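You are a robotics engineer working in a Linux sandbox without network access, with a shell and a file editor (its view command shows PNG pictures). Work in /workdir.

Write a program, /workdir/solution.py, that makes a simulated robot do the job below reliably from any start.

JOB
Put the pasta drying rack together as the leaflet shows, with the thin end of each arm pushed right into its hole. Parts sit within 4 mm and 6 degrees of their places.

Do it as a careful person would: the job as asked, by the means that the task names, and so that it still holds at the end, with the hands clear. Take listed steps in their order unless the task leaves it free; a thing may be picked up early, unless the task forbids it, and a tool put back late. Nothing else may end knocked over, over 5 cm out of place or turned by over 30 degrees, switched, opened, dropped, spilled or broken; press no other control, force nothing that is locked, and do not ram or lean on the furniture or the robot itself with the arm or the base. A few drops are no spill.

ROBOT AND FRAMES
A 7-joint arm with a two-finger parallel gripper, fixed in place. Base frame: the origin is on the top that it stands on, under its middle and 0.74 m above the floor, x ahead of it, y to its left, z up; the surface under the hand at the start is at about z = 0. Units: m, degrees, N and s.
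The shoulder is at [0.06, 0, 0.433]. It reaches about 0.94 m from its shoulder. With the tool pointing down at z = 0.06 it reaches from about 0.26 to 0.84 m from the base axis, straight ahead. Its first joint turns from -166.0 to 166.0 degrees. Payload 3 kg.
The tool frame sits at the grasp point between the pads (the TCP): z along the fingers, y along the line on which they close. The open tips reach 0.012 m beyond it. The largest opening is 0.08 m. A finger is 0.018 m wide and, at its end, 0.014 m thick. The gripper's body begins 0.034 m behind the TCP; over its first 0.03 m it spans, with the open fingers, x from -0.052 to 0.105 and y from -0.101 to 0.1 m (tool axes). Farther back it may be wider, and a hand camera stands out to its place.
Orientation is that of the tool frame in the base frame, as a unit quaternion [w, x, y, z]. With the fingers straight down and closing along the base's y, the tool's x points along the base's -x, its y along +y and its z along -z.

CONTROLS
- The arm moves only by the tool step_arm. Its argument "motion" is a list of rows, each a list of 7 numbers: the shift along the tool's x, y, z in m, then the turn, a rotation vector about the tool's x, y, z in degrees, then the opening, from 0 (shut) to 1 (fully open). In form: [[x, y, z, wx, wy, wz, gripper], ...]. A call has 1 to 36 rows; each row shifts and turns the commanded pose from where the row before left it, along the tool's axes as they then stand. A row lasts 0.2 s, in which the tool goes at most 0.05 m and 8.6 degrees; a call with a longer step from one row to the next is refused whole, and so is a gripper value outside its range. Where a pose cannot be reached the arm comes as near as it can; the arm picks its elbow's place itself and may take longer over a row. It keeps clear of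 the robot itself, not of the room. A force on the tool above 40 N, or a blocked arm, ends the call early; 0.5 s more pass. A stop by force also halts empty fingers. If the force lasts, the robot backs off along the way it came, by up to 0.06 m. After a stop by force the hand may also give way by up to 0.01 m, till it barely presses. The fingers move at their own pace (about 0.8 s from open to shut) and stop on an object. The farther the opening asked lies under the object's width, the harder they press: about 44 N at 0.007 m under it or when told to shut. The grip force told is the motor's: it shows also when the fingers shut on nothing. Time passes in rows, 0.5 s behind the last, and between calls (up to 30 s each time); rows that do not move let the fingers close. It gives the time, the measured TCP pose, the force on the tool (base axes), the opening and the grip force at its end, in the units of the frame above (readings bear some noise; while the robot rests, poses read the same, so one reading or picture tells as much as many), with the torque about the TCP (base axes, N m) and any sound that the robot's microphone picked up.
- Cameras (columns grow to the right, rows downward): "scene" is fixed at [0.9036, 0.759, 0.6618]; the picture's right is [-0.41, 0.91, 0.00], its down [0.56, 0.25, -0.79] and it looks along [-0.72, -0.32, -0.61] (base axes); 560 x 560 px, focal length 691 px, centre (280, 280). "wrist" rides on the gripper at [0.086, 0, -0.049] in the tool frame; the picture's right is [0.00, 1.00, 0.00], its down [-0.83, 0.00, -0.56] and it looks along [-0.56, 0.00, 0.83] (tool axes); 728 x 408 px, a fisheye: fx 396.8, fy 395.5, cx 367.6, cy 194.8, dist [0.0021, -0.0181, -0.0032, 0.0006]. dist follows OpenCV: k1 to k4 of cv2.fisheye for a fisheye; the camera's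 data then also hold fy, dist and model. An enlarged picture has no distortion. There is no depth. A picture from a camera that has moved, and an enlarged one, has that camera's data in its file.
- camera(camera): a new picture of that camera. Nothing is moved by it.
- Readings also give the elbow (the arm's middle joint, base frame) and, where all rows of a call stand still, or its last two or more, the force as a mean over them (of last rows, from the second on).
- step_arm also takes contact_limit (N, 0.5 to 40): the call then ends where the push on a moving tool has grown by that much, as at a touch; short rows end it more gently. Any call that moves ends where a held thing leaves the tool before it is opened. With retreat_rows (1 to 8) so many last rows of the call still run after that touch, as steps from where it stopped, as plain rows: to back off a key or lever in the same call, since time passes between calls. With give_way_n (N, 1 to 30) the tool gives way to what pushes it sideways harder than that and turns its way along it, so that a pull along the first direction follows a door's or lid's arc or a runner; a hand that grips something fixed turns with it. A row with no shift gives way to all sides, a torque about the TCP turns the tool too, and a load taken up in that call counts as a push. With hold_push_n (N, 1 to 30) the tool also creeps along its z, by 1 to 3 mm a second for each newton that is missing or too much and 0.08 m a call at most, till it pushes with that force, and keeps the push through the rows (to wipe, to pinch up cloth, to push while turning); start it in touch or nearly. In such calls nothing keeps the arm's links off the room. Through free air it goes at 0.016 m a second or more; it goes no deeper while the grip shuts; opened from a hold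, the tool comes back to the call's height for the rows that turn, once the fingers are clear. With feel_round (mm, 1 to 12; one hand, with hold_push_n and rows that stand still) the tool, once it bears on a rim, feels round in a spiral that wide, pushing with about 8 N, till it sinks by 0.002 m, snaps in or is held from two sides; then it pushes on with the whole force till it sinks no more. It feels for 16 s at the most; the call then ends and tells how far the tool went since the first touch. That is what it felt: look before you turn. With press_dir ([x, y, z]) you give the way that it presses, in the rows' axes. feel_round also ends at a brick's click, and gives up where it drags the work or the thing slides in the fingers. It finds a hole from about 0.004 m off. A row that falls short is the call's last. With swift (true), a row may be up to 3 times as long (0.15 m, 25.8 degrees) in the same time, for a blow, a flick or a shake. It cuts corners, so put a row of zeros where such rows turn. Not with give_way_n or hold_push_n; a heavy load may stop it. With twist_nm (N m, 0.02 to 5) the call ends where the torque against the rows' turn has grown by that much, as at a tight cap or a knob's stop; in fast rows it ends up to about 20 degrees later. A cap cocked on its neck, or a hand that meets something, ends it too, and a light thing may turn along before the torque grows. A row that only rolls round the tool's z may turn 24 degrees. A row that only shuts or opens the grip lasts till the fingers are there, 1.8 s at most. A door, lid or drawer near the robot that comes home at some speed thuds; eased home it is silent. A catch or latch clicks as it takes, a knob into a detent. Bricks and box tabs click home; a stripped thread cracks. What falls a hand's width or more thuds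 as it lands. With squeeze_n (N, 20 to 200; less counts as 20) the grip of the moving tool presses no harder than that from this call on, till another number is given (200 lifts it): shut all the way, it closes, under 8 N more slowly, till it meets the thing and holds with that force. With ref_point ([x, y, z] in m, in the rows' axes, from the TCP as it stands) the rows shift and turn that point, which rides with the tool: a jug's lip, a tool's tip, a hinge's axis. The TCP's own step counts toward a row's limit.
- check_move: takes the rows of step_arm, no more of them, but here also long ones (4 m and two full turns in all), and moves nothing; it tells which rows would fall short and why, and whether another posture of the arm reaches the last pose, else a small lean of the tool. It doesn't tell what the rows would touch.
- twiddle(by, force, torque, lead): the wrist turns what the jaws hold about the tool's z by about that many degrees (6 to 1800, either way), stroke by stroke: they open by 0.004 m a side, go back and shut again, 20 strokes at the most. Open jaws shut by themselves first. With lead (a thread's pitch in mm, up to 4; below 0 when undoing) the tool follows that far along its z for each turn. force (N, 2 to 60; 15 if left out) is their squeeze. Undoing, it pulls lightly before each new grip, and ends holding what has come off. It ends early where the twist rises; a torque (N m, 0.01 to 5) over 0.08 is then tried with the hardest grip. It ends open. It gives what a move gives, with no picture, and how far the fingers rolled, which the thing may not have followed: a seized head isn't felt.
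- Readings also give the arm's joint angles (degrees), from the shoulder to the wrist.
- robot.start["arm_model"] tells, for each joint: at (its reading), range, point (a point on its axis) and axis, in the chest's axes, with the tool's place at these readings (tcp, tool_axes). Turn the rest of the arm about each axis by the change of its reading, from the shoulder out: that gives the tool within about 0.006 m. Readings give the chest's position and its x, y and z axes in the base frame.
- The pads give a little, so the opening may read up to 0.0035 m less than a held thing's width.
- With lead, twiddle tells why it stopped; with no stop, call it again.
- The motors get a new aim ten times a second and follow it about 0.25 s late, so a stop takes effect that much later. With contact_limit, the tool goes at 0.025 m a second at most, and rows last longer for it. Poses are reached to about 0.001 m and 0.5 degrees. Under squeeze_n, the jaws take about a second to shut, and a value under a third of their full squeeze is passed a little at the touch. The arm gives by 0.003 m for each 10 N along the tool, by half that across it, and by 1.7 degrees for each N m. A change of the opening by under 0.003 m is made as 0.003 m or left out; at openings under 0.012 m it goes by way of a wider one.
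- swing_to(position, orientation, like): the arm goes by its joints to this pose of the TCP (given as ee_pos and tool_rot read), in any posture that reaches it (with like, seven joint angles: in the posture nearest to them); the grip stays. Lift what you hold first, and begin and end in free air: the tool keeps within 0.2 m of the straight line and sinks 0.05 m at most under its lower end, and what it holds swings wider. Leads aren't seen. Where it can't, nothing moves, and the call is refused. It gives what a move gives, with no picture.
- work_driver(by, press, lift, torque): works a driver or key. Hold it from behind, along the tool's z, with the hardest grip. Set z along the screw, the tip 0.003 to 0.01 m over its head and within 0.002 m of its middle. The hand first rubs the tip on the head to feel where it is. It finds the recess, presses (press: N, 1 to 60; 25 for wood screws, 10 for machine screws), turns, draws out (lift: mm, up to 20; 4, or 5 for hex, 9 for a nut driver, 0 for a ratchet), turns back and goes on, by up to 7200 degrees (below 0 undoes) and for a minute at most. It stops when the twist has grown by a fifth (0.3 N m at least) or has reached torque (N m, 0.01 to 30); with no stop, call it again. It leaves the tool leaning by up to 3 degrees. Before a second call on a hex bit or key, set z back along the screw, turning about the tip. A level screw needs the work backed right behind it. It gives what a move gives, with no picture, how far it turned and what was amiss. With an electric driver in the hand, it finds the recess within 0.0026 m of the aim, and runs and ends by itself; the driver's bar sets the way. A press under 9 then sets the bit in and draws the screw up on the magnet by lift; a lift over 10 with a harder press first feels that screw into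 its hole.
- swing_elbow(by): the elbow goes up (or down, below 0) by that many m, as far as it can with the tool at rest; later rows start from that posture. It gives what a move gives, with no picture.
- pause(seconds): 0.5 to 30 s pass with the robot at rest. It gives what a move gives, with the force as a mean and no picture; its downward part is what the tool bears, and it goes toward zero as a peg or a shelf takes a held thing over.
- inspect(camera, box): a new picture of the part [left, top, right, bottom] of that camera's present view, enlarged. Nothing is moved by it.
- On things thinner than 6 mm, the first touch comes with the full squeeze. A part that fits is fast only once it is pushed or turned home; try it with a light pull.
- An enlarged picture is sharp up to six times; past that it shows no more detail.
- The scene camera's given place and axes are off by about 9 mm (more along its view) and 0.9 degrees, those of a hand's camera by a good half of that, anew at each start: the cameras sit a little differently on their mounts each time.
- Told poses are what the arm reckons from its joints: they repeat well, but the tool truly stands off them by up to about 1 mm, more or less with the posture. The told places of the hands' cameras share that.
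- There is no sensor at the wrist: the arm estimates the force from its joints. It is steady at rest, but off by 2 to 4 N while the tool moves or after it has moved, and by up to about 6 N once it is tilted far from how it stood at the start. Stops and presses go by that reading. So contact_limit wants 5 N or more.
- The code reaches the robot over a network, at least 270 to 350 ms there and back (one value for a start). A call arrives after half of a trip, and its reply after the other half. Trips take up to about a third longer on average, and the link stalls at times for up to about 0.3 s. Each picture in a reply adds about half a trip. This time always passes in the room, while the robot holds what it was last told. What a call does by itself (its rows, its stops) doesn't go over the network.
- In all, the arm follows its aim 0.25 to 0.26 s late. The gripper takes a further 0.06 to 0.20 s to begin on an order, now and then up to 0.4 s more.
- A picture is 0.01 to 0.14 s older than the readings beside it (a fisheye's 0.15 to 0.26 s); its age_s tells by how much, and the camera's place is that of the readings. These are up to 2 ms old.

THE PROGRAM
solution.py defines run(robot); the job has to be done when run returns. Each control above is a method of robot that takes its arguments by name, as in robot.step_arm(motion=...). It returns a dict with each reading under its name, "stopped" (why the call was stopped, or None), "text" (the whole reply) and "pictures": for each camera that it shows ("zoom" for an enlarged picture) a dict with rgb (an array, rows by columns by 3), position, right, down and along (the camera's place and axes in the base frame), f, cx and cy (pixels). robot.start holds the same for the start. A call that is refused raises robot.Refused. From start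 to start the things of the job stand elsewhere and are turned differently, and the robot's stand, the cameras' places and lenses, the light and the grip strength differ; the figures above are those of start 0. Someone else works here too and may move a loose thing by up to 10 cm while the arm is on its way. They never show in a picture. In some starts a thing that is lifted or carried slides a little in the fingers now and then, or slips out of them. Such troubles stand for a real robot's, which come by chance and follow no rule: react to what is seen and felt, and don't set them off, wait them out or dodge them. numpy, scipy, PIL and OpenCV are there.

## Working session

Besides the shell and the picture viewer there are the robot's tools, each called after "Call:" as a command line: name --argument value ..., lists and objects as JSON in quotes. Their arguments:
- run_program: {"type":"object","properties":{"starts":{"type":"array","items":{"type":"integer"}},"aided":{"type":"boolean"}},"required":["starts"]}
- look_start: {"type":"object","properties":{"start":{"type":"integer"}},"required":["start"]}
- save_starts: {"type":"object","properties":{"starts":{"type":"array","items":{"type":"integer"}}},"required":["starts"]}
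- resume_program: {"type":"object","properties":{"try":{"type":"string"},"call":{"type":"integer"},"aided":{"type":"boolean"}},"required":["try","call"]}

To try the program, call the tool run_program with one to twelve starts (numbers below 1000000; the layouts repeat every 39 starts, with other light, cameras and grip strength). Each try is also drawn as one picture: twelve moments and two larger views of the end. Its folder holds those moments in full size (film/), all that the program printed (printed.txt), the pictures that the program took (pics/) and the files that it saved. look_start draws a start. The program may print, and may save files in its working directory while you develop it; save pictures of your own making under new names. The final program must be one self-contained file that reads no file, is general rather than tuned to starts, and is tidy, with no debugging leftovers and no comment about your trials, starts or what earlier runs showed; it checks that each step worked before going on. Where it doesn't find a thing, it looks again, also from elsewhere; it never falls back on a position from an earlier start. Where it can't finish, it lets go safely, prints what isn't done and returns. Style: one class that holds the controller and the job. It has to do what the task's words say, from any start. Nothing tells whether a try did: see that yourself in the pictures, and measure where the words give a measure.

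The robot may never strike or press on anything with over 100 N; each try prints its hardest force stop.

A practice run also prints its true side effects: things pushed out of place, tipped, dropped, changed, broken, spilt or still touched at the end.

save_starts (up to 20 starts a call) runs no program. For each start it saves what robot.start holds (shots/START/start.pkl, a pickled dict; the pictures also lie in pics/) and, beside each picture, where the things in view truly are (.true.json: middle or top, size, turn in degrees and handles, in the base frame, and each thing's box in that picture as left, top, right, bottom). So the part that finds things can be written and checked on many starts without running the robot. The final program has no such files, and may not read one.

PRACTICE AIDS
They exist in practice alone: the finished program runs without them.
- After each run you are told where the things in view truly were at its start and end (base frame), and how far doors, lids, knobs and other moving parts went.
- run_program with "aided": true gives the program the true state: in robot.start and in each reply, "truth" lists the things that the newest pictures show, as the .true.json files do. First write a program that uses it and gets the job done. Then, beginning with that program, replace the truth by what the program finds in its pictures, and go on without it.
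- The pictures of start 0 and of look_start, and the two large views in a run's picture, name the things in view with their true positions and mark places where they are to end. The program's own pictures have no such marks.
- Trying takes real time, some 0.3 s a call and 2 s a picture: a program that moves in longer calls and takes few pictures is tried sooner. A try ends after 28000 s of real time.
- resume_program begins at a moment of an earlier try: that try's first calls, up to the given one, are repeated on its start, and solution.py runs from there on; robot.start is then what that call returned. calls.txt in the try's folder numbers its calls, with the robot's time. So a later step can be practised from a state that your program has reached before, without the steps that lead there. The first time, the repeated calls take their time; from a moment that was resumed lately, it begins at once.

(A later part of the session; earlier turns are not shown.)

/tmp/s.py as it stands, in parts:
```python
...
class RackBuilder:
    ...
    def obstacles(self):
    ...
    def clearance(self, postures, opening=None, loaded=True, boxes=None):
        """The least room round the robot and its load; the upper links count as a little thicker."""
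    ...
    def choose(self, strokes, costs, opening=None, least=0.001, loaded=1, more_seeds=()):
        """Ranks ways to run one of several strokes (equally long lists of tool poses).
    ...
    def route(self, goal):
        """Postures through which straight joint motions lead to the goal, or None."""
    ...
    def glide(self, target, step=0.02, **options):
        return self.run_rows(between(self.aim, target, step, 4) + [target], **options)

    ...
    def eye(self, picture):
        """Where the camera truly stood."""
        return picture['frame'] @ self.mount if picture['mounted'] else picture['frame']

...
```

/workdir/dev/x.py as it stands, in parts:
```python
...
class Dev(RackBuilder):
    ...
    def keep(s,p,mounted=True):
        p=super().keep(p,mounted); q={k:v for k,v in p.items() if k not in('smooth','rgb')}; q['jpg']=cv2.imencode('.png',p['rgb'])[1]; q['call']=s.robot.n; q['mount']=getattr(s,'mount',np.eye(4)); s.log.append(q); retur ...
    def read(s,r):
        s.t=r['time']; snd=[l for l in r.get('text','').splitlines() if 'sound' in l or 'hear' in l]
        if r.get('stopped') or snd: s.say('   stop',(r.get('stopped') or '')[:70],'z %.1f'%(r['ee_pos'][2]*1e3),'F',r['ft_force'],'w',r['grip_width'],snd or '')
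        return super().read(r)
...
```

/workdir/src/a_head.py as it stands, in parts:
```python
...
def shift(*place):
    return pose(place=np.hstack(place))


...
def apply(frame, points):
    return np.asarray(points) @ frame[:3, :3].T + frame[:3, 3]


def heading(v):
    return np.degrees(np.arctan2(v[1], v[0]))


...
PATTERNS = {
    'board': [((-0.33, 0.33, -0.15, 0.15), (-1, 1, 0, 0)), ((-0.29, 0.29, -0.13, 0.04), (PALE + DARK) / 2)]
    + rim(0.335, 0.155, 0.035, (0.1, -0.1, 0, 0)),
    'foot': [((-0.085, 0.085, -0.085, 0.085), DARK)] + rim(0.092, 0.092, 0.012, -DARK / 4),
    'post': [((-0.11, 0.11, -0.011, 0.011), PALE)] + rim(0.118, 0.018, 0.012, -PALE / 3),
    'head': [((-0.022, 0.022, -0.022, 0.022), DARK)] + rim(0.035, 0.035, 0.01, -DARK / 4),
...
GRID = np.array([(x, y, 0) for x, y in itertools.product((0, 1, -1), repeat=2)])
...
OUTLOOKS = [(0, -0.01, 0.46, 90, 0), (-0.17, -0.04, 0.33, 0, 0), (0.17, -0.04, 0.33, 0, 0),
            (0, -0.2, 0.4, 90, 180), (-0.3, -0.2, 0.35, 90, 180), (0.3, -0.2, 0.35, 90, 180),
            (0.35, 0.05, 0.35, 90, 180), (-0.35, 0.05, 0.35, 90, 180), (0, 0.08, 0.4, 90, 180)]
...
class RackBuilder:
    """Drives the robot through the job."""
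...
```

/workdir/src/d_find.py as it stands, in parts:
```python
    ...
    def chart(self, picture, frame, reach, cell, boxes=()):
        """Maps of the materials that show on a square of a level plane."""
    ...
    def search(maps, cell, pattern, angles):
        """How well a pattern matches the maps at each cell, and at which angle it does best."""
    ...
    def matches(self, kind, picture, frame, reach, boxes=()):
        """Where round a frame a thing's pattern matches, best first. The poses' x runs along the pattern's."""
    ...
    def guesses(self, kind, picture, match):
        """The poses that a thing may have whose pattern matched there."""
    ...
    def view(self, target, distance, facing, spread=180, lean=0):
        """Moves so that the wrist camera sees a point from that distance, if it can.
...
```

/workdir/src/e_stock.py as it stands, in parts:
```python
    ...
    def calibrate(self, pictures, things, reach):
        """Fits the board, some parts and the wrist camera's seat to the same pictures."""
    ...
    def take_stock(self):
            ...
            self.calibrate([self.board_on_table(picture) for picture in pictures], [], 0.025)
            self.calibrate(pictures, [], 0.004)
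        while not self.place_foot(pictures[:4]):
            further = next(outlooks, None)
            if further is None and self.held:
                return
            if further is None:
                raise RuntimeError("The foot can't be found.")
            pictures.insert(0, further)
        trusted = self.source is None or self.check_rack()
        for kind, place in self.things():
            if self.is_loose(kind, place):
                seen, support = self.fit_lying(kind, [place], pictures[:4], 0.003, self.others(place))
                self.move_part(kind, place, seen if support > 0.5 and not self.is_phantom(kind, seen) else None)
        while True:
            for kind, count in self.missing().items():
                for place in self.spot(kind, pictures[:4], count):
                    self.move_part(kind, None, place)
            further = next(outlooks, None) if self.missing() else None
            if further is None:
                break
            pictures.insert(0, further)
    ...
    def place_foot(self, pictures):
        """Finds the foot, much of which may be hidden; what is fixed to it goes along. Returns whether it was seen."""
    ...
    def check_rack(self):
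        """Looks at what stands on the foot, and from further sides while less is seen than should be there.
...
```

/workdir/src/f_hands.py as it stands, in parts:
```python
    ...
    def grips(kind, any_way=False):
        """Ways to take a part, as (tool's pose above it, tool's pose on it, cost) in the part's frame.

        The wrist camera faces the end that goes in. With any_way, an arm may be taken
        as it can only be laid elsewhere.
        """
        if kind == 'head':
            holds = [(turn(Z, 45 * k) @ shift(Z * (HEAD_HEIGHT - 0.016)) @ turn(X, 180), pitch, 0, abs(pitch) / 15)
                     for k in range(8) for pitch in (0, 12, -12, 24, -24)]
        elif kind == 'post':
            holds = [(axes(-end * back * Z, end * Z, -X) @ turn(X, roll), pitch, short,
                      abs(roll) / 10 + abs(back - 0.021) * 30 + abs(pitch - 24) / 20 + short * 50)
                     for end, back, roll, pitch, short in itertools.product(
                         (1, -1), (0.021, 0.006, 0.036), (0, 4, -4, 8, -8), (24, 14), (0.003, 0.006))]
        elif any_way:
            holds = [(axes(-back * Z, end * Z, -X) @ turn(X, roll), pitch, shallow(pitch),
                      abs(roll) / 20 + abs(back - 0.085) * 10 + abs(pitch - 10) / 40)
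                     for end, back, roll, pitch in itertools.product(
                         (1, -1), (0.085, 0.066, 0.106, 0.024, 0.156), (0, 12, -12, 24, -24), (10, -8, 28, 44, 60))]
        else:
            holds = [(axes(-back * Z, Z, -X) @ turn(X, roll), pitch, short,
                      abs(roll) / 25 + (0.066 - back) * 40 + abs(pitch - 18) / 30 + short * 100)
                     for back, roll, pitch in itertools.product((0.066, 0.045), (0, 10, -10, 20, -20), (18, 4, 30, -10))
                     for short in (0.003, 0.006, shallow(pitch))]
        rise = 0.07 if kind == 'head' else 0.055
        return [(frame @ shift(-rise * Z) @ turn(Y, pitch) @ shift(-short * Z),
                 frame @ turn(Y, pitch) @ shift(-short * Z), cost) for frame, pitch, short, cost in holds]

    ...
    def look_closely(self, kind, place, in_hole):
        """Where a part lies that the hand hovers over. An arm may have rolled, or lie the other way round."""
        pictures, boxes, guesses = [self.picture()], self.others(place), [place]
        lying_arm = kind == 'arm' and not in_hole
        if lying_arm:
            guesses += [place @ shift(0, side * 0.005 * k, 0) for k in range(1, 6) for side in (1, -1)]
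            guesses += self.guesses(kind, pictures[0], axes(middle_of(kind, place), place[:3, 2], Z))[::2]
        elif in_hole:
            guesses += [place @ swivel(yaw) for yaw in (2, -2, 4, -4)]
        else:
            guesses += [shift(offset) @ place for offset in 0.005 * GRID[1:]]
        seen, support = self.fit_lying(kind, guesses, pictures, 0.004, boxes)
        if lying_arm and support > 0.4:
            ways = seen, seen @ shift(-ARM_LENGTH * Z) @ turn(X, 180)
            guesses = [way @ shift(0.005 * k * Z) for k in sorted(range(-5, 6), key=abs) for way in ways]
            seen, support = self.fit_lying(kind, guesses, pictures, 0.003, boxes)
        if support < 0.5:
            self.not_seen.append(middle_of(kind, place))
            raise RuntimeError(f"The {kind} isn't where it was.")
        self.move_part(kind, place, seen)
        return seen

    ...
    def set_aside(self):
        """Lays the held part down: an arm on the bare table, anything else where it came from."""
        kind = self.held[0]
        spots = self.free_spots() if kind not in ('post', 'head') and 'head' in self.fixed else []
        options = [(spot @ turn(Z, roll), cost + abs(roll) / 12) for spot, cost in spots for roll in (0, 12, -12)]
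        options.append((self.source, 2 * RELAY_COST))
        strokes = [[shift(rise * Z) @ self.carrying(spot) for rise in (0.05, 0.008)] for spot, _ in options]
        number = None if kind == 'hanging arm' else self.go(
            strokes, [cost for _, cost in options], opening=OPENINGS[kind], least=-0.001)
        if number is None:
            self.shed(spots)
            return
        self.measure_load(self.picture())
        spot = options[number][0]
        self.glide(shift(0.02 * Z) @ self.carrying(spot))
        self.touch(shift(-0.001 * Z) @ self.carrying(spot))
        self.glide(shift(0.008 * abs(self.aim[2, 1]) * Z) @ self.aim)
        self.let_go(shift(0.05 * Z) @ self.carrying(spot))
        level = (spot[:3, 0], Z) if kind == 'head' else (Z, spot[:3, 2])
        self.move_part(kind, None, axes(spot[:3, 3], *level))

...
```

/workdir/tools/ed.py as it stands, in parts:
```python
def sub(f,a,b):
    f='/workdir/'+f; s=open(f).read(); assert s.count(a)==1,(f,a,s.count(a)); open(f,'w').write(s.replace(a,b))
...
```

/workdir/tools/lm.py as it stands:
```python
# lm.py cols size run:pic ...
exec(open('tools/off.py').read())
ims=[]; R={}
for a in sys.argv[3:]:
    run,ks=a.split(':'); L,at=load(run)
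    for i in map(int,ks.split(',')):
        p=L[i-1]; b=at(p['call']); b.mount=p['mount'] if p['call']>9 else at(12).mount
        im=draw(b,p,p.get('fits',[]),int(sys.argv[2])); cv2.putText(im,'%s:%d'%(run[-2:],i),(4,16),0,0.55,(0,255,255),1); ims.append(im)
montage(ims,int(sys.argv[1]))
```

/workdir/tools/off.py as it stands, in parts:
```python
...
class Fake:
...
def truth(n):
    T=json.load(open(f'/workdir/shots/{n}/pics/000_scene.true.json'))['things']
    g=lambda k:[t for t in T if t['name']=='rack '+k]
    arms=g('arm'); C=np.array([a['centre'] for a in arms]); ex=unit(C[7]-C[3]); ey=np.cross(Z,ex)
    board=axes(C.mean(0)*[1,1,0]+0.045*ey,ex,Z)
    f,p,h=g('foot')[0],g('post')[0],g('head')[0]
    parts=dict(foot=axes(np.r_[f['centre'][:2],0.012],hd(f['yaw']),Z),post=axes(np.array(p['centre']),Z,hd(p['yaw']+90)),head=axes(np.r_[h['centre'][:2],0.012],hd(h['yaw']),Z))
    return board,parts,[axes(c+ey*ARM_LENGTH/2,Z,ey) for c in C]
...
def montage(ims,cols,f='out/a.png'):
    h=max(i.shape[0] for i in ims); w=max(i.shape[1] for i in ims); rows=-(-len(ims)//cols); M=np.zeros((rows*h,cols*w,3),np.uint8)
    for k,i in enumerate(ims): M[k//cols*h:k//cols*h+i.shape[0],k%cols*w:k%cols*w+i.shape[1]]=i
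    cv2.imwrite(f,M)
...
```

```bash
cd /workdir && grep 131 out/c0.txt out/c1.txt; cat tools/ed.py; python3 - <<'E'
exec(open('tools/ed.py').read())
sub('src/e_stock.py','''            pictures.insert(0, further)
        trusted = self.source is None or self.check_rack()
''','''            pictures.insert(0, further)
        if fresh:
            self.calibrate(pictures[:4], [('foot', self.parts['foot'])], 0.003)
            self.place_foot(pictures[:4])
        trusted = self.source is None or self.check_rack()
''')
sub('src/f_hands.py','''        else:
            guesses += [shift(offset) @ place for offset in 0.005 * GRID[1:]]
''','''        elif kind == 'post':
            guesses += [place @ shift(0, side * 0.005, 0) for side in (1, -1)]
        else:
            guesses += [shift(offset) @ place for offset in 0.005 * GRID[1:]]
''')
sub('src/f_hands.py','''        self.glide(shift(0.008 * abs(self.aim[2, 1]) * Z) @ self.aim)
''','''        reach = np.hypot(0.009 * self.aim[2, 0], 0) + 0.008 * abs(self.aim[2, 1])
''') if 0 else None
E
grep -n "0.008 \* abs" src/*.py
```

```text
out/c0.txt:047_start131 yaw  0.81  0.81  0.63 n8 z9.0 e11.2 | yaw  0.81 -0.00 -0.04 n8 z0.0 e0.7
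def sub(f,a,b):
    f='/workdir/'+f; s=open(f).read(); assert s.count(a)==1,(f,a,s.count(a)); open(f,'w').write(s.replace(a,b))
def method(name,new):
    import glob,re
    for f in glob.glob('/workdir/src/*.py'):
        s=open(f).read(); m=re.search(r'(    @staticmethod\n)?    def %s\('%name,s)
        if m:
            e=re.search(r'\n(\n    def |\n    @|\n    # ----|\n\ndef )|\Z',s[m.end():]); j=m.end()+e.start()
            open(f,'w').write(s[:m.start()]+new.strip('\n')+(s[j:] or '\n')); return
    raise KeyError(name)
src/f_hands.py:236:        self.glide(shift(0.008 * abs(self.aim[2, 1]) * Z) @ self.aim)
```

```bash
cd /workdir && python3 - <<'E'
exec(open('tools/ed.py').read())
sub('src/f_hands.py','''self.glide(shift(0.008 * abs(self.aim[2, 1]) * Z) @ self.aim)''','''self.glide(shift((0.0015 + 0.008 * abs(self.aim[2, 1])) * Z) @ self.aim)''')
E
python3 tools/lm.py 2 600 047_start132:61,62
```

```text
(no output)
```

View /workdir/out/a.png

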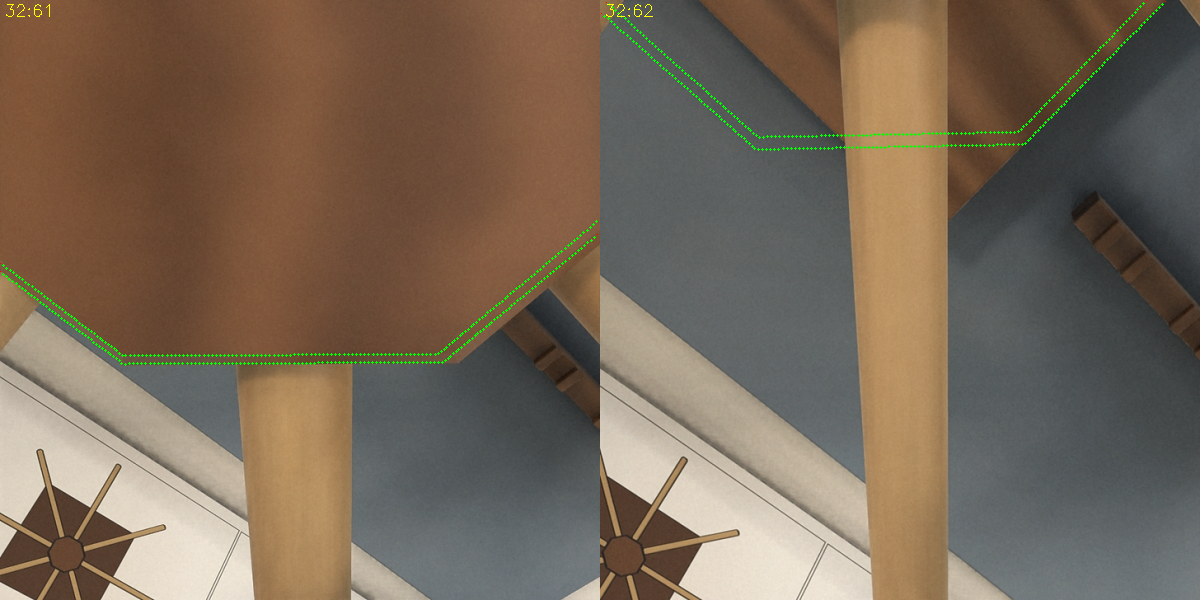

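```bash
cd /workdir && mkdir -p bak/src_048 && cp src/*.py bak/src_048/ && cat src/*.py > solution.py && python3 -m py_compile solution.py && python3 - <<'E'
import ast,re
s=open('/workdir/solution.py').read()
t=ast.parse(s)
print([n.name for n in t.body if isinstance(n,ast.ClassDef)], len(s.splitlines()), max(map(len,s.splitlines())))
print(re.findall(r'.*(?:open\(|pickle|truth|debug|TODO|trial|print\().*',s))
E
python3 -m pyflakes solution.py 2>&1 | head; grep -n "^\s*#" solution.py | cut -c1-150
```

```text
['RackBuilder'] 1722 120
["        print('Not done:', ', '.join(left + [f'{8 - seated} of the 8 arms are not seen right in their holes']) + '.')", '                print(setback)', "            print('The rack is put together.')"]
python3.13: No module named pyflakes
104:# The kit. The foot's and the head's frames lie in their undersides, the post's in
105:# its middle and an arm's in its thin tip; z runs along the post, and toward that tip.
115:# Each part as convex pieces, for finding its outline in a picture.
129:# Flat faces within that outline whose rims show from near by.
132:# Each part as boxes (frame, half sizes, padding) where it is in the way, and as spheres when held.
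147:# What stands behind the board, in its frame. The cloth's box holds till the cloth has been seen;
148:# from then on it counts as a heap, given as (distance in from its outline, height).
154:# What each thing looks like from above: rectangles (x from, x to, y from, y to), each with
155:# what speaks for and against it there, as weights of table, board, pale and dark wood.
165:# The height at which each pattern is sought, the size of the cells and the angles to try.
169:# How far a part that was seen lying may be off, along and about its own axes.
175:# The robot as spheres: the links by the joint that carries them, measured from the
176:# shoulder with the arm straight up, and the hand in the tool frame.
199:# The first six joints of postures with the hand down and ahead, from which others are sought.
207:# For each part the opening with which it is approached and its width between the pads.
217:# A place and the eight round it, from which a fit is tried.
219:# Where a tenon is tried, one after another, round the place where its socket seems to be.
224:# Where the camera looks, one after another, for the parts: x and y on the board, the
225:# distance, and the way that the hand faces with the leeway in that.
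252:        # The robot
261:        # The table
266:        # The rack
272:        # What has been tried
277:    # ---- The arm's kinematics ----
323:    # ---- What is in the way ----
403:    # ---- Planning ----
498:    # ---- Moving ----
573:    # ---- Pictures ----
642:    # ---- Measuring parts by their outlines ----
740:    # ---- Finding things by their colours ----
907:    # ---- Taking stock ----
1101:    # ---- Picking up and laying down ----
1353:    # ---- The post and the head ----
1436:    # ---- The arms ----
1637:    # ---- The job ----
```

Call:
run_program --starts '[200,201,202,203,204,205,206,207,208,209,210,211]' --aided false

```text
start 200: the program ran to its end; ended at 856 s after 328 calls; force stops 0; side effects: none; picture: runs/048_start200/film.png
truly, at the start (base frame, m): rack foot middle [0.471, 0.195, 0.029], turned 4.0 degrees; rack post middle [0.291, 0.338, 0.025], turned 90.0 degrees; rack head middle [0.563, 0.379, 0.036], turned -47.0 degrees; rack arm middle [0.326, 0.19, 0.029], turned -86.0 degrees; rack arm middle [0.281, 0.187, 0.029], turned -86.0 degrees; rack arm middle [0.236, 0.184, 0.029], turned -86.0 degrees; rack arm middle [0.191, 0.181, 0.029], turned -86.0 degrees; rack arm middle [0.616, 0.209, 0.029], turned -86.0 degrees; rack arm middle [0.66, 0.212, 0.029], turned -86.0 degrees; rack arm middle [0.705, 0.215, 0.029], turned -86.0 degrees; rack arm middle [0.75, 0.218, 0.029], turned -86.0 degrees; drying rack leaflet middle [0.192, 0.533, 0.133], turned 0.0 degrees; drying rack board middle [0.467, 0.245, 0.014], turned 4.0 degrees
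truly, at the end (base frame, m): rack foot middle [0.471, 0.195, 0.029], turned 4.0 degrees; rack post middle [0.471, 0.195, 0.136], turned -176.0 degrees; rack head middle [0.47, 0.195, 0.25], turned -86.0 degrees; rack arm middle [0.373, 0.188, 0.262], turned -176.0 degrees; rack arm middle [0.397, 0.259, 0.262], turned 139.0 degrees; rack arm middle [0.535, 0.268, 0.262], turned 48.0 degrees; rack arm middle [0.406, 0.12, 0.263], turned -131.0 degrees; rack arm middle [0.544, 0.13, 0.262], turned -41.0 degrees; rack arm middle [0.477, 0.097, 0.262], turned -86.0 degrees; rack arm middle [0.568, 0.201, 0.262], turned 4.0 degrees; rack arm middle [0.463, 0.292, 0.262], turned 94.0 degrees
The rack is put together.

start 201: the program ran to its end; ended at 729 s after 299 calls; force stops 0; side effects: none; picture: runs/048_start201/film.png
truly, at the start (base frame, m): rack foot middle [0.247, 0.519, 0.029], turned 45.0 degrees; rack post middle [0.017, 0.509, 0.025], turned 129.0 degrees; rack head middle [0.168, 0.67, 0.036], turned -156.0 degrees; rack arm middle [0.141, 0.421, 0.029], turned -45.0 degrees; rack arm middle [0.109, 0.389, 0.029], turned -45.0 degrees; rack arm middle [0.077, 0.357, 0.029], turned -45.0 degrees; rack arm middle [0.045, 0.325, 0.029], turned -45.0 degrees; rack arm middle [0.347, 0.625, 0.029], turned -45.0 degrees; rack arm middle [0.379, 0.656, 0.029], turned -45.0 degrees; rack arm middle [0.411, 0.688, 0.029], turned -45.0 degrees; rack arm middle [0.443, 0.72, 0.029], turned -45.0 degrees; drying rack board middle [0.212, 0.554, 0.014], turned 45.0 degrees; drying rack leaflet middle [-0.192, 0.551, 0.133], turned 44.0 degrees; green t-shirt middle [0.076, 0.83, 0.032], its own corners (two of the hem, then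 the upper outer ends) [[0.135, 0.777, 0.001], [0.078, 0.822, 0.001], [0.111, 0.934, 0.001], [0.06, 0.737, 0.001]], the middle of its top edge [0.033, 0.905, 0.005], 21% lying open
truly, at the end (base frame, m): rack foot middle [0.247, 0.519, 0.029], turned 45.0 degrees; rack post middle [0.247, 0.519, 0.136], turned 134.0 degrees; rack head middle [0.247, 0.519, 0.25], turned -136.0 degrees; rack arm middle [0.179, 0.59, 0.262], turned 134.0 degrees; rack arm middle [0.345, 0.517, 0.262], turned -1.0 degrees; rack arm middle [0.15, 0.52, 0.262], turned 180.0 degrees; rack arm middle [0.246, 0.421, 0.262], turned -91.0 degrees; rack arm middle [0.319, 0.587, 0.262], turned 43.0 degrees; rack arm middle [0.315, 0.449, 0.262], turned -46.0 degrees; rack arm middle [0.177, 0.451, 0.262], turned -136.0 degrees; rack arm middle [0.249, 0.617, 0.262], turned 89.0 degrees
The rack is put together.

start 202: the program ran to its end; ended at 679 s after 285 calls; force stops 0; side effects: none; picture: runs/048_start202/film.png
truly, at the start (base frame, m): rack foot middle [0.199, -0.514, 0.029], turned -86.0 degrees; rack post middle [0.364, -0.333, 0.025], turned -3.0 degrees; rack head middle [0.385, -0.503, 0.036], turned -84.0 degrees; rack arm middle [0.214, -0.359, 0.029], turned -180.0 degrees; rack arm middle [0.214, -0.314, 0.029], turned -180.0 degrees; rack arm middle [0.213, -0.269, 0.029], turned -180.0 degrees; rack arm middle [0.213, -0.224, 0.029], turned -180.0 degrees; rack arm middle [0.215, -0.649, 0.029], turned -180.0 degrees; rack arm middle [0.216, -0.694, 0.029], turned -180.0 degrees; rack arm middle [0.216, -0.739, 0.029], turned -180.0 degrees; rack arm middle [0.216, -0.784, 0.029], turned -180.0 degrees; drying rack board middle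 [0.26, -0.503, 0.014], turned -90.0 degrees; drying rack leaflet middle [0.53, -0.3, 0.133], turned -90.0 degrees
truly, at the end (base frame, m): rack foot middle [0.199, -0.514, 0.029], turned -86.0 degrees; rack post middle [0.199, -0.514, 0.136], turned 4.0 degrees; rack head middle [0.199, -0.514, 0.25], turned -86.0 degrees; rack arm middle [0.272, -0.578, 0.262], turned -42.0 degrees; rack arm middle [0.125, -0.45, 0.263], turned 139.0 degrees; rack arm middle [0.135, -0.588, 0.262], turned -131.0 degrees; rack arm middle [0.263, -0.439, 0.262], turned 49.0 degrees; rack arm middle [0.101, -0.521, 0.262], turned -176.0 degrees; rack arm middle [0.205, -0.611, 0.262], turned -87.0 degrees; rack arm middle [0.193, -0.416, 0.262], turned 94.0 degrees; rack arm middle [0.297, -0.508, 0.262], turned 4.0 degrees
The rack is put together.

start 203: the program ran to its end; ended at 759 s after 298 calls; force stops 0; side effects: none; picture: runs/048_start203/film.png
truly, at the start (base frame, m): rack foot middle [0.54, 0.096, 0.029], turned 3.0 degrees; rack post middle [0.361, 0.241, 0.025], turned 87.0 degrees; rack head middle [0.561, 0.261, 0.036], turned -81.0 degrees; rack arm middle [0.396, 0.092, 0.029], turned -87.0 degrees; rack arm middle [0.351, 0.09, 0.029], turned -87.0 degrees; rack arm middle [0.306, 0.087, 0.029], turned -87.0 degrees; rack arm middle [0.261, 0.084, 0.029], turned -87.0 degrees; rack arm middle [0.685, 0.109, 0.029], turned -87.0 degrees; rack arm middle [0.73, 0.112, 0.029], turned -87.0 degrees; rack arm middle [0.775, 0.115, 0.029], turned -87.0 degrees; rack arm middle [0.82, 0.117, 0.029], turned -87.0 degrees; drying rack board middle [0.537, 0.146, 0.014], turned 3.0 degrees
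truly, at the end (base frame, m): rack foot middle [0.54, 0.096, 0.029], turned 3.0 degrees; rack post middle [0.54, 0.096, 0.136], turned -177.0 degrees; rack head middle [0.54, 0.096, 0.25], turned -87.0 degrees; rack arm middle [0.536, 0.194, 0.262], turned 92.0 degrees; rack arm middle [0.614, 0.031, 0.262], turned -41.0 degrees; rack arm middle [0.605, 0.169, 0.262], turned 49.0 degrees; rack arm middle [0.466, 0.16, 0.262], turned 140.0 degrees; rack arm middle [0.442, 0.09, 0.262], turned -176.0 degrees; rack arm middle [0.547, -0.002, 0.262], turned -86.0 degrees; rack arm middle [0.638, 0.102, 0.262], turned 4.0 degrees; rack arm middle [0.476, 0.022, 0.262], turned -131.0 degrees
The rack is put together.

start 204: the program ran to its end; ended at 733 s after 301 calls; force stops 0; side effects: none; picture: runs/048_start204/film.png
truly, at the start (base frame, m): rack foot middle [0.561, -0.217, 0.029], turned -45.0 degrees; rack post middle [0.55, 0.013, 0.025], turned 44.0 degrees; rack head middle [0.767, -0.214, 0.036], turned -48.0 degrees; rack arm middle [0.462, -0.112, 0.029], turned -135.0 degrees; rack arm middle [0.43, -0.08, 0.029], turned -135.0 degrees; rack arm middle [0.398, -0.048, 0.029], turned -135.0 degrees; rack arm middle [0.366, -0.017, 0.029], turned -135.0 degrees; rack arm middle [0.668, -0.316, 0.029], turned -135.0 degrees; rack arm middle [0.7, -0.348, 0.029], turned -135.0 degrees; rack arm middle [0.732, -0.379, 0.029], turned -135.0 degrees; rack arm middle [0.764, -0.411, 0.029], turned -135.0 degrees; drying rack leaflet middle [0.65, 0.162, 0.133], turned -47.0 degrees; drying rack board middle [0.597, -0.181, 0.014], turned -45.0 degrees
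truly, at the end (base frame, m): rack foot middle [0.561, -0.217, 0.029], turned -45.0 degrees; rack post middle [0.562, -0.217, 0.136], turned 45.0 degrees; rack head middle [0.561, -0.217, 0.25], turned -45.0 degrees; rack arm middle [0.631, -0.148, 0.262], turned 44.0 degrees; rack arm middle [0.659, -0.217, 0.262], turned 0.0 degrees; rack arm middle [0.464, -0.217, 0.262], turned -180.0 degrees; rack arm middle [0.562, -0.315, 0.262], turned -89.0 degrees; rack arm middle [0.63, -0.286, 0.262], turned -45.0 degrees; rack arm middle [0.493, -0.287, 0.262], turned -134.0 degrees; rack arm middle [0.492, -0.148, 0.262], turned 135.0 degrees; rack arm middle [0.561, -0.119, 0.262], turned 90.0 degrees
The rack is put together.

start 205: the program ran to its end; ended at 730 s after 290 calls; force stops 0; side effects: none; picture: runs/048_start205/film.png
truly, at the start (base frame, m): rack foot middle [0.594, 0.086, 0.029], turned -25.0 degrees; rack post middle [0.424, 0.247, 0.025], turned 89.0 degrees; rack head middle [0.705, 0.254, 0.036], turned 5.0 degrees; rack arm middle [0.455, 0.099, 0.029], turned -88.0 degrees; rack arm middle [0.41, 0.097, 0.029], turned -88.0 degrees; rack arm middle [0.365, 0.095, 0.029], turned -88.0 degrees; rack arm middle [0.32, 0.093, 0.029], turned -88.0 degrees; rack arm middle [0.745, 0.11, 0.029], turned -88.0 degrees; rack arm middle [0.79, 0.112, 0.029], turned -88.0 degrees; rack arm middle [0.835, 0.113, 0.029], turned -88.0 degrees; rack arm middle [0.88, 0.115, 0.029], turned -88.0 degrees; drying rack leaflet middle [0.31, 0.432, 0.133], turned 0.0 degrees; drying rack board middle [0.598, 0.149, 0.014], turned 2.0 degrees; green t-shirt middle [0.691, 0.433, 0.032], its own corners (two of the hem, then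 the upper outer ends) [[0.696, 0.354, 0.001], [0.687, 0.426, 0.001], [0.789, 0.482, 0.001], [0.614, 0.378, 0.001]], the middle of its top edge [0.713, 0.517, 0.005], 21% lying open
truly, at the end (base frame, m): rack foot middle [0.594, 0.086, 0.029], turned -25.0 degrees; rack post middle [0.594, 0.086, 0.136], turned 155.0 degrees; rack head middle [0.594, 0.086, 0.25], turned -25.0 degrees; rack arm middle [0.628, -0.006, 0.262], turned -70.0 degrees; rack arm middle [0.56, 0.177, 0.262], turned 111.0 degrees; rack arm middle [0.553, -0.003, 0.262], turned -115.0 degrees; rack arm middle [0.686, 0.12, 0.262], turned 20.0 degrees; rack arm middle [0.683, 0.044, 0.262], turned -26.0 degrees; rack arm middle [0.634, 0.175, 0.262], turned 66.0 degrees; rack arm middle [0.505, 0.127, 0.262], turned 156.0 degrees; rack arm middle [0.503, 0.052, 0.263], turned -159.0 degrees
The rack is put together.

start 206: the program ran to its end; ended at 870 s after 349 calls; force stops 0; side effects: none; picture: runs/048_start206/film.png
truly, at the start (base frame, m): rack foot middle [0.565, 0.221, 0.029], turned -139.0 degrees; rack post middle [0.795, 0.215, 0.025], turned -55.0 degrees; rack head middle [0.642, 0.05, 0.036], turned -60.0 degrees; rack arm middle [0.677, 0.312, 0.029], turned 131.0 degrees; rack arm middle [0.711, 0.341, 0.029], turned 131.0 degrees; rack arm middle [0.746, 0.37, 0.029], turned 131.0 degrees; rack arm middle [0.78, 0.4, 0.029], turned 131.0 degrees; rack arm middle [0.458, 0.122, 0.029], turned 131.0 degrees; rack arm middle [0.424, 0.093, 0.029], turned 131.0 degrees; rack arm middle [0.39, 0.063, 0.029], turned 131.0 degrees; rack arm middle [0.355, 0.034, 0.029], turned 131.0 degrees; drying rack board middle [0.597, 0.183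, 0.014], turned -139.0 degrees
truly, at the end (base frame, m): rack foot middle [0.565, 0.221, 0.029], turned -139.0 degrees; rack post middle [0.565, 0.221, 0.136], turned 131.0 degrees; rack head middle [0.565, 0.221, 0.25], turned -49.0 degrees; rack arm middle [0.629, 0.146, 0.262], turned -49.0 degrees; rack arm middle [0.639, 0.284, 0.262], turned 41.0 degrees; rack arm middle [0.662, 0.212, 0.262], turned -5.0 degrees; rack arm middle [0.467, 0.229, 0.262], turned 175.0 degrees; rack arm middle [0.491, 0.157, 0.262], turned -140.0 degrees; rack arm middle [0.502, 0.296, 0.262], turned 130.0 degrees; rack arm middle [0.571, 0.318, 0.262], turned 86.0 degrees; rack arm middle [0.558, 0.123, 0.262], turned -95.0 degrees
The arm slipped out of the fingers.
The arm slipped out of the fingers.
The rack is put together.

start 207: the program ran to its end; ended at 412 s after 15 calls; force stops 0; side effects: none; picture: runs/048_start207/film.png
truly, at the start (base frame, m): rack foot middle [0.26, 0.536, 0.029], turned 49.0 degrees; rack post middle [0.031, 0.509, 0.025], turned 135.0 degrees; rack head middle [0.209, 0.709, 0.036], turned -122.0 degrees; rack arm middle [0.161, 0.43, 0.029], turned -41.0 degrees; rack arm middle [0.132, 0.396, 0.029], turned -41.0 degrees; rack arm middle [0.102, 0.362, 0.029], turned -41.0 degrees; rack arm middle [0.073, 0.328, 0.029], turned -41.0 degrees; rack arm middle [0.352, 0.649, 0.029], turned -41.0 degrees; rack arm middle [0.381, 0.683, 0.029], turned -41.0 degrees; rack arm middle [0.411, 0.717, 0.029], turned -41.0 degrees; rack arm middle [0.44, 0.751, 0.029], turned -41.0 degrees; drying rack leaflet middle [-0.163, 0.587, 0.133], turned 45.0 degrees
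truly, at the end (base frame, m): rack foot middle [0.26, 0.536, 0.029], turned 49.0 degrees; rack post middle [0.031, 0.509, 0.025], turned 135.0 degrees; rack head middle [0.209, 0.709, 0.036], turned -122.0 degrees; rack arm middle [0.161, 0.43, 0.029], turned -41.0 degrees; rack arm middle [0.132, 0.396, 0.029], turned -41.0 degrees; rack arm middle [0.102, 0.362, 0.029], turned -41.0 degrees; rack arm middle [0.073, 0.328, 0.029], turned -41.0 degrees; rack arm middle [0.352, 0.649, 0.029], turned -41.0 degrees; rack arm middle [0.381, 0.683, 0.029], turned -41.0 degrees; rack arm middle [0.411, 0.717, 0.029], turned -41.0 degrees; rack arm middle [0.44, 0.751, 0.029], turned -41.0 degrees; drying rack leaflet middle [-0.163, 0.587, 0.133], turned 45.0 degrees
The foot can't be found.
The foot can't be found.
The foot can't be found.
The foot can't be found.
The foot can't be found.
The foot can't be found.
The foot can't be found.
The foot can't be found.
The foot can't be found.
The foot can't be found.
The foot can't be found.
The foot can't be found.
The foot can't be found.
The foot can't be found.
Not done: the post is not in place, the head is not in place, 8 of the 8 arms are not seen right in their holes.

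start 208: the program ran to its end; ended at 756 s after 302 calls; force stops 0; side effects: none; picture: runs/048_start208/film.png
truly, at the start (base frame, m): rack foot middle [0.146, -0.491, 0.029], turned -89.0 degrees; rack post middle [0.299, -0.319, 0.025], turned -5.0 degrees; rack head middle [0.306, -0.547, 0.036], turned 117.0 degrees; rack arm middle [0.15, -0.347, 0.029], turned -179.0 degrees; rack arm middle [0.149, -0.302, 0.029], turned -179.0 degrees; rack arm middle [0.149, -0.257, 0.029], turned -179.0 degrees; rack arm middle [0.148, -0.212, 0.029], turned -179.0 degrees; rack arm middle [0.153, -0.637, 0.029], turned -179.0 degrees; rack arm middle [0.153, -0.682, 0.029], turned -179.0 degrees; rack arm middle [0.154, -0.727, 0.029], turned -179.0 degrees; rack arm middle [0.154, -0.772, 0.029], turned -179.0 degrees; drying rack board middle [0.196, -0.491, 0.014], turned -89.0 degrees; drying rack leaflet middle [0.482, -0.234, 0.133], turned -90.0 degrees
truly, at the end (base frame, m): rack foot middle [0.146, -0.491, 0.029], turned -89.0 degrees; rack post middle [0.146, -0.491, 0.136], turned 1.0 degrees; rack head middle [0.146, -0.491, 0.25], turned -179.0 degrees; rack arm middle [0.145, -0.393, 0.262], turned 90.0 degrees; rack arm middle [0.048, -0.492, 0.262], turned 180.0 degrees; rack arm middle [0.076, -0.423, 0.262], turned 135.0 degrees; rack arm middle [0.078, -0.562, 0.262], turned -134.0 degrees; rack arm middle [0.216, -0.559, 0.262], turned -44.0 degrees; rack arm middle [0.147, -0.589, 0.262], turned -89.0 degrees; rack arm middle [0.244, -0.489, 0.262], turned 2.0 degrees; rack arm middle [0.214, -0.421, 0.262], turned 46.0 degrees
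The rack is put together.

start 209: the program ran to its end; ended at 806 s after 337 calls; force stops 0; side effects: none; picture: runs/048_start209/film.png
truly, at the start (base frame, m): rack foot middle [0.242, 0.535, 0.029], turned -87.0 degrees; rack post middle [0.389, 0.712, 0.025], turned 2.0 degrees; rack head middle [0.4, 0.372, 0.036], turned -75.0 degrees; rack arm middle [0.24, 0.679, 0.029], turned -177.0 degrees; rack arm middle [0.238, 0.724, 0.029], turned -177.0 degrees; rack arm middle [0.236, 0.769, 0.029], turned -177.0 degrees; rack arm middle [0.234, 0.814, 0.029], turned -177.0 degrees; rack arm middle [0.254, 0.39, 0.029], turned -177.0 degrees; rack arm middle [0.256, 0.345, 0.029], turned -177.0 degrees; rack arm middle [0.258, 0.3, 0.029], turned -177.0 degrees; rack arm middle [0.26, 0.255, 0.029], turned -177.0 degrees; green t-shirt middle [0.583, 0.359, 0.032], its own corners (two of the hem, then the upper outer ends) [[0.504, 0.355, 0.001], [0.576, 0.363, 0.001], [0.632, 0.261, 0.001], [0.528, 0.436, 0.001]], the middle of its top edge [0.667, 0.337, 0.005], 21% lying open; red tea towel middle [0.41, -0.023, 0.02], its own corners [[0.519, 0.053, 0.001], [0.466, -0.046, 0.001], [0.463, -0.058, 0.013], [0.323, 0.015, 0.006]], 22% lying open
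truly, at the end (base frame, m): rack foot middle [0.242, 0.535, 0.029], turned -87.0 degrees; rack post middle [0.242, 0.535, 0.136], turned -177.0 degrees; rack head middle [0.242, 0.535, 0.25], turned -87.0 degrees; rack arm middle [0.238, 0.633, 0.262], turned 93.0 degrees; rack arm middle [0.34, 0.538, 0.262], turned 2.0 degrees; rack arm middle [0.308, 0.608, 0.262], turned 48.0 degrees; rack arm middle [0.314, 0.469, 0.262], turned -43.0 degrees; rack arm middle [0.144, 0.529, 0.262], turned -176.0 degrees; rack arm middle [0.247, 0.437, 0.262], turned -87.0 degrees; rack arm middle [0.169, 0.6, 0.262], turned 139.0 degrees; rack arm middle [0.177, 0.463, 0.262], turned -132.0 degrees
The rack is put together.

start 210: the program ran to its end; ended at 825 s after 332 calls; force stops 0; side effects: none; picture: runs/048_start210/film.png
truly, at the start (base frame, m): rack foot middle [0.453, 0.195, 0.029], turned -2.0 degrees; rack post middle [0.288, 0.355, 0.025], turned 88.0 degrees; rack head middle [0.631, 0.37, 0.036], turned 146.0 degrees; rack arm middle [0.309, 0.204, 0.029], turned -92.0 degrees; rack arm middle [0.264, 0.206, 0.029], turned -92.0 degrees; rack arm middle [0.219, 0.207, 0.029], turned -92.0 degrees; rack arm middle [0.174, 0.209, 0.029], turned -92.0 degrees; rack arm middle [0.598, 0.195, 0.029], turned -92.0 degrees; rack arm middle [0.643, 0.193, 0.029], turned -92.0 degrees; rack arm middle [0.688, 0.192, 0.029], turned -92.0 degrees; rack arm middle [0.733, 0.19, 0.029], turned -92.0 degrees; drying rack board middle [0.454, 0.245, 0.014], turned -2.0 degrees
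truly, at the end (base frame, m): rack foot middle [0.453, 0.195, 0.029], turned -2.0 degrees; rack post middle [0.453, 0.194, 0.136], turned 178.0 degrees; rack head middle [0.453, 0.194, 0.25], turned 178.0 degrees; rack arm middle [0.355, 0.197, 0.262], turned 178.0 degrees; rack arm middle [0.523, 0.262, 0.262], turned 44.0 degrees; rack arm middle [0.521, 0.123, 0.262], turned -46.0 degrees; rack arm middle [0.382, 0.127, 0.262], turned -137.0 degrees; rack arm middle [0.551, 0.191, 0.262], turned -1.0 degrees; rack arm middle [0.451, 0.097, 0.262], turned -92.0 degrees; rack arm middle [0.456, 0.292, 0.262], turned 89.0 degrees; rack arm middle [0.387, 0.266, 0.262], turned 133.0 degrees
The post slipped out of the fingers.
The rack is put together.

start 211: the program ran to its end; ended at 785 s after 323 calls; force stops 0; side effects: none; picture: runs/048_start211/film.png
truly, at the start (base frame, m): rack foot middle [0.472, -0.183, 0.029], turned -44.0 degrees; rack post middle [0.46, 0.046, 0.025], turned 40.0 degrees; rack head middle [0.639, -0.103, 0.036], turned 104.0 degrees; rack arm middle [0.373, -0.079, 0.029], turned -134.0 degrees; rack arm middle [0.341, -0.047, 0.029], turned -134.0 degrees; rack arm middle [0.309, -0.016, 0.029], turned -134.0 degrees; rack arm middle [0.276, 0.016, 0.029], turned -134.0 degrees; rack arm middle [0.58, -0.282, 0.029], turned -134.0 degrees; rack arm middle [0.612, -0.313, 0.029], turned -134.0 degrees; rack arm middle [0.644, -0.345, 0.029], turned -134.0 degrees; rack arm middle [0.676, -0.376, 0.029], turned -134.0 degrees; drying rack leaflet middle [0.551, 0.198, 0.133], turned -45.0 degrees; drying rack board middle [0.507, -0.148, 0.014], turned -44.0 degrees; green t-shirt middle [0.83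, -0.076, 0.032], its own corners (two of the hem, then the upper outer ends) [[0.777, -0.135, 0.001], [0.822, -0.078, 0.001], [0.934, -0.111, 0.001], [0.737, -0.061, 0.001]], the middle of its top edge [0.905, -0.033, 0.005], 21% lying open
truly, at the end (base frame, m): rack foot middle [0.472, -0.184, 0.029], turned -44.0 degrees; rack post middle [0.472, -0.183, 0.136], turned 136.0 degrees; rack head middle [0.473, -0.184, 0.25], turned 46.0 degrees; rack arm middle [0.403, -0.115, 0.262], turned 135.0 degrees; rack arm middle [0.571, -0.183, 0.262], turned 1.0 degrees; rack arm middle [0.375, -0.184, 0.262], turned -180.0 degrees; rack arm middle [0.471, -0.086, 0.262], turned 91.0 degrees; rack arm middle [0.474, -0.282, 0.262], turned -90.0 degrees; rack arm middle [0.404, -0.254, 0.262], turned -134.0 degrees; rack arm middle [0.541, -0.114, 0.262], turned 46.0 degrees; rack arm middle [0.542, -0.252, 0.262], turned -45.0 degrees
The rack is put together.
```

```bash
cd /workdir && cat runs/048_start207/calls.txt; ls runs/048_start207/pics
```

```text
1 0.2 s camera
2 4.9 s step_arm
3 36.2 s step_arm
4 67.4 s step_arm
5 98.7 s step_arm
6 130.1 s step_arm
7 161.4 s step_arm
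8 192.6 s step_arm
9 223.9 s step_arm
10 255.2 s step_arm
11 286.4 s step_arm
12 317.7 s step_arm
13 349.1 s step_arm
14 380.3 s step_arm
15 411.6 s step_arm
000_scene.json
000_scene.png
000_wrist.json
000_wrist.png
001_scene.json
001_scene.png
```

View /workdir/runs/048_start207/film.png

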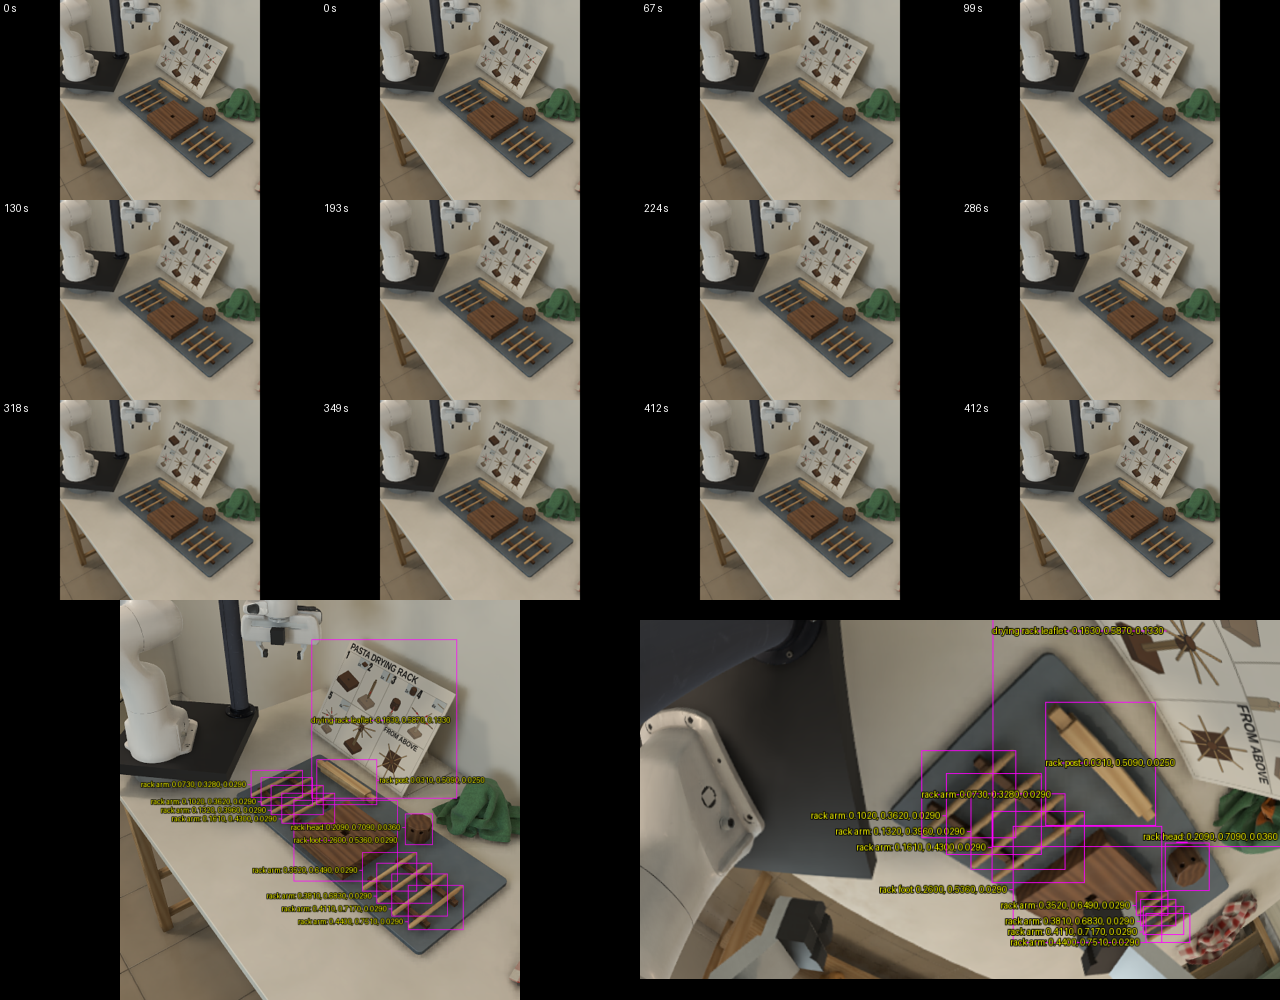

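Call:
save_starts --starts '[207]'

```text
shots/207: start.pkl, pics/000_scene.true.json, pics/000_wrist.true.json
```

```bash
cd /workdir && cat > tools/b207.py <<'E'
exec(open('tools/off.py').read())
from PIL import Image
b=RackBuilder(Fake(207))
p=dict(b.robot.start['pictures']['scene']); p['rgb']=np.array(Image.open('runs/048_start207/pics/001_scene.png').convert('RGB'))
p=b.keep(p,mounted=False)
M=b.matches('board',p,np.eye(4),1.0)
tb,_,_=truth(207); print('true',tb[:3,3],heading(tb[:3,0]))
for m in M[:3]: print(m[:3,3],heading(m[:3,0]))
maps=b.chart(p,shift(Z*0.012),1.0,0.008)
for ang in (range(0,180,3),range(180,360,3)):
    s,a=b.search(maps,0.008,PATTERNS['board'],ang); i=np.unravel_index(s.argmax(),s.shape); print(s.max(),a[i],i)
b.board=b.guesses('board',p,M[0])[0]
print('clear now',b.clearance(b.joints[None]))
montage([np.uint8(255*maps[...,[1,2,3]]),np.uint8(255*maps[...,[0,0,4]])],2)
E
python3 tools/b207.py
```

```text
true [0.223 0.569 0.   ] 49.0546906695311
[0.192 0.568 0.012] 48.00000000000001
0.9581886529922485 48.0 (np.int64(196), np.int64(149))
0.8855519890785217 228.0 (np.int64(196), np.int64(149))
clear now [-0.076]
```

```bash
cd /workdir && cat >> tools/b207.py <<'E'
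print(np.degrees(b.joints), b.tool[:3,3])
for name,board in (('seen',b.board),('true',tb)):
    b.board=board
    print(name,[round(float(b.clearance(b.joints[None],boxes=[box])[0]),3) for box in b.obstacles()])
b.board=b.guesses('board',p,M[0])[0]
import types
def go(strokes,costs,travel=None,**o):
    r=b.choose(strokes,costs,more_seeds=[b.joints],**o); print(len(r),[None if b.route(q) is None else 'ok' for _,q,_ in r[:2]])
b.go=go
for x, y, distance, facing, leeway in OUTLOOKS[:3]:
    b.view(apply(b.board, (x, y, 0.02)), distance, heading(b.board[:3, 0]) + facing, leeway)
E
python3 tools/b207.py; ls shots | wc -l; cat shots/207/pics/000_scene.true.json | head -c 1500
```

```text
true [0.223 0.569 0.   ] 49.0546906695311
[0.192 0.568 0.012] 48.00000000000001
0.9581886529922485 48.0 (np.int64(196), np.int64(149))
0.8855519890785217 228.0 (np.int64(196), np.int64(149))
clear now [-0.076]
[ 52.5 -51.5  63.9 156.7  51.3  64.1  75.7] [-0.086  0.325  0.33 ]
seen [0.319, 0.221, -0.076, 0.308, 0.241, 0.259, 0.423, 0.427, 0.32, 0.299, 0.557, 0.538]
true [0.319, 0.221, -0.076, 0.308, 0.216, 0.229, 0.43, 0.432, 0.336, 0.309, 0.581, 0.559]
103 [None, None]
120 [None, None]
104 [None, None]
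41
{"time_s": 0.0, "things": [{"name": "rack foot", "centre": [0.26, 0.536, 0.029], "size": [0.176, 0.176, 0.034], "yaw": 49.0, "tilt": 0, "foot_top_z": [0.012, 0.046], "box": [243, 280, 388, 393]}, {"name": "rack post", "centre": [0.031, 0.509, 0.025], "size": [0.026, 0.026, 0.228], "yaw": 135.0, "tilt": 90, "foot_top_z": [0.012, 0.038], "box": [275, 223, 359, 286]}, {"name": "rack head", "centre": [0.209, 0.709, 0.036], "size": [0.058, 0.058, 0.047], "yaw": -122.0, "tilt": 0, "foot_top_z": [0.012, 0.059], "box": [399, 299, 437, 342]}, {"name": "rack arm", "centre": [0.161, 0.43, 0.029], "size": [0.17, 0.01, 0.01], "yaw": -41.0, "tilt": 7, "foot_top_z": [0.023, 0.035], "box": [226, 270, 300, 312]}, {"name": "rack arm", "centre": [0.132, 0.396, 0.029], "size": [0.17, 0.01, 0.01], "yaw": -41.0, "tilt": 7, "foot_top_z": [0.023, 0.035], "box": [211, 259, 284, 300]}, {"name": "rack arm", "centre": [0.102, 0.362, 0.029], "size": [0.17, 0.01, 0.01], "yaw": -41.0, "tilt": 7, "foot_top_z": [0.023, 0.035], "box": [197, 248, 269, 287]}, {"name": "rack arm", "centre": [0.073, 0.328, 0.029], "size": [0.17, 0.01, 0.01], "yaw": -41.0, "tilt": 7, "foot_top_z": [0.023, 0.035], "box": [183, 238, 255, 276]}, {"name": "rack arm", "centre": [0.352, 0.649, 0.029], "size": [0.17, 0.01, 0.01], "yaw": -41.0, "tilt": 7, "foot_top_z": [0.023, 0.035], "box": [339, 353, 415, 407]}, {"name": "rack arm", "centre": [0.381, 0.683, 0.029], "size": [0.17, 0.01, 0.01], "yaw": -41.0, "tilt": 7, "foot_top_z": [0.02
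```

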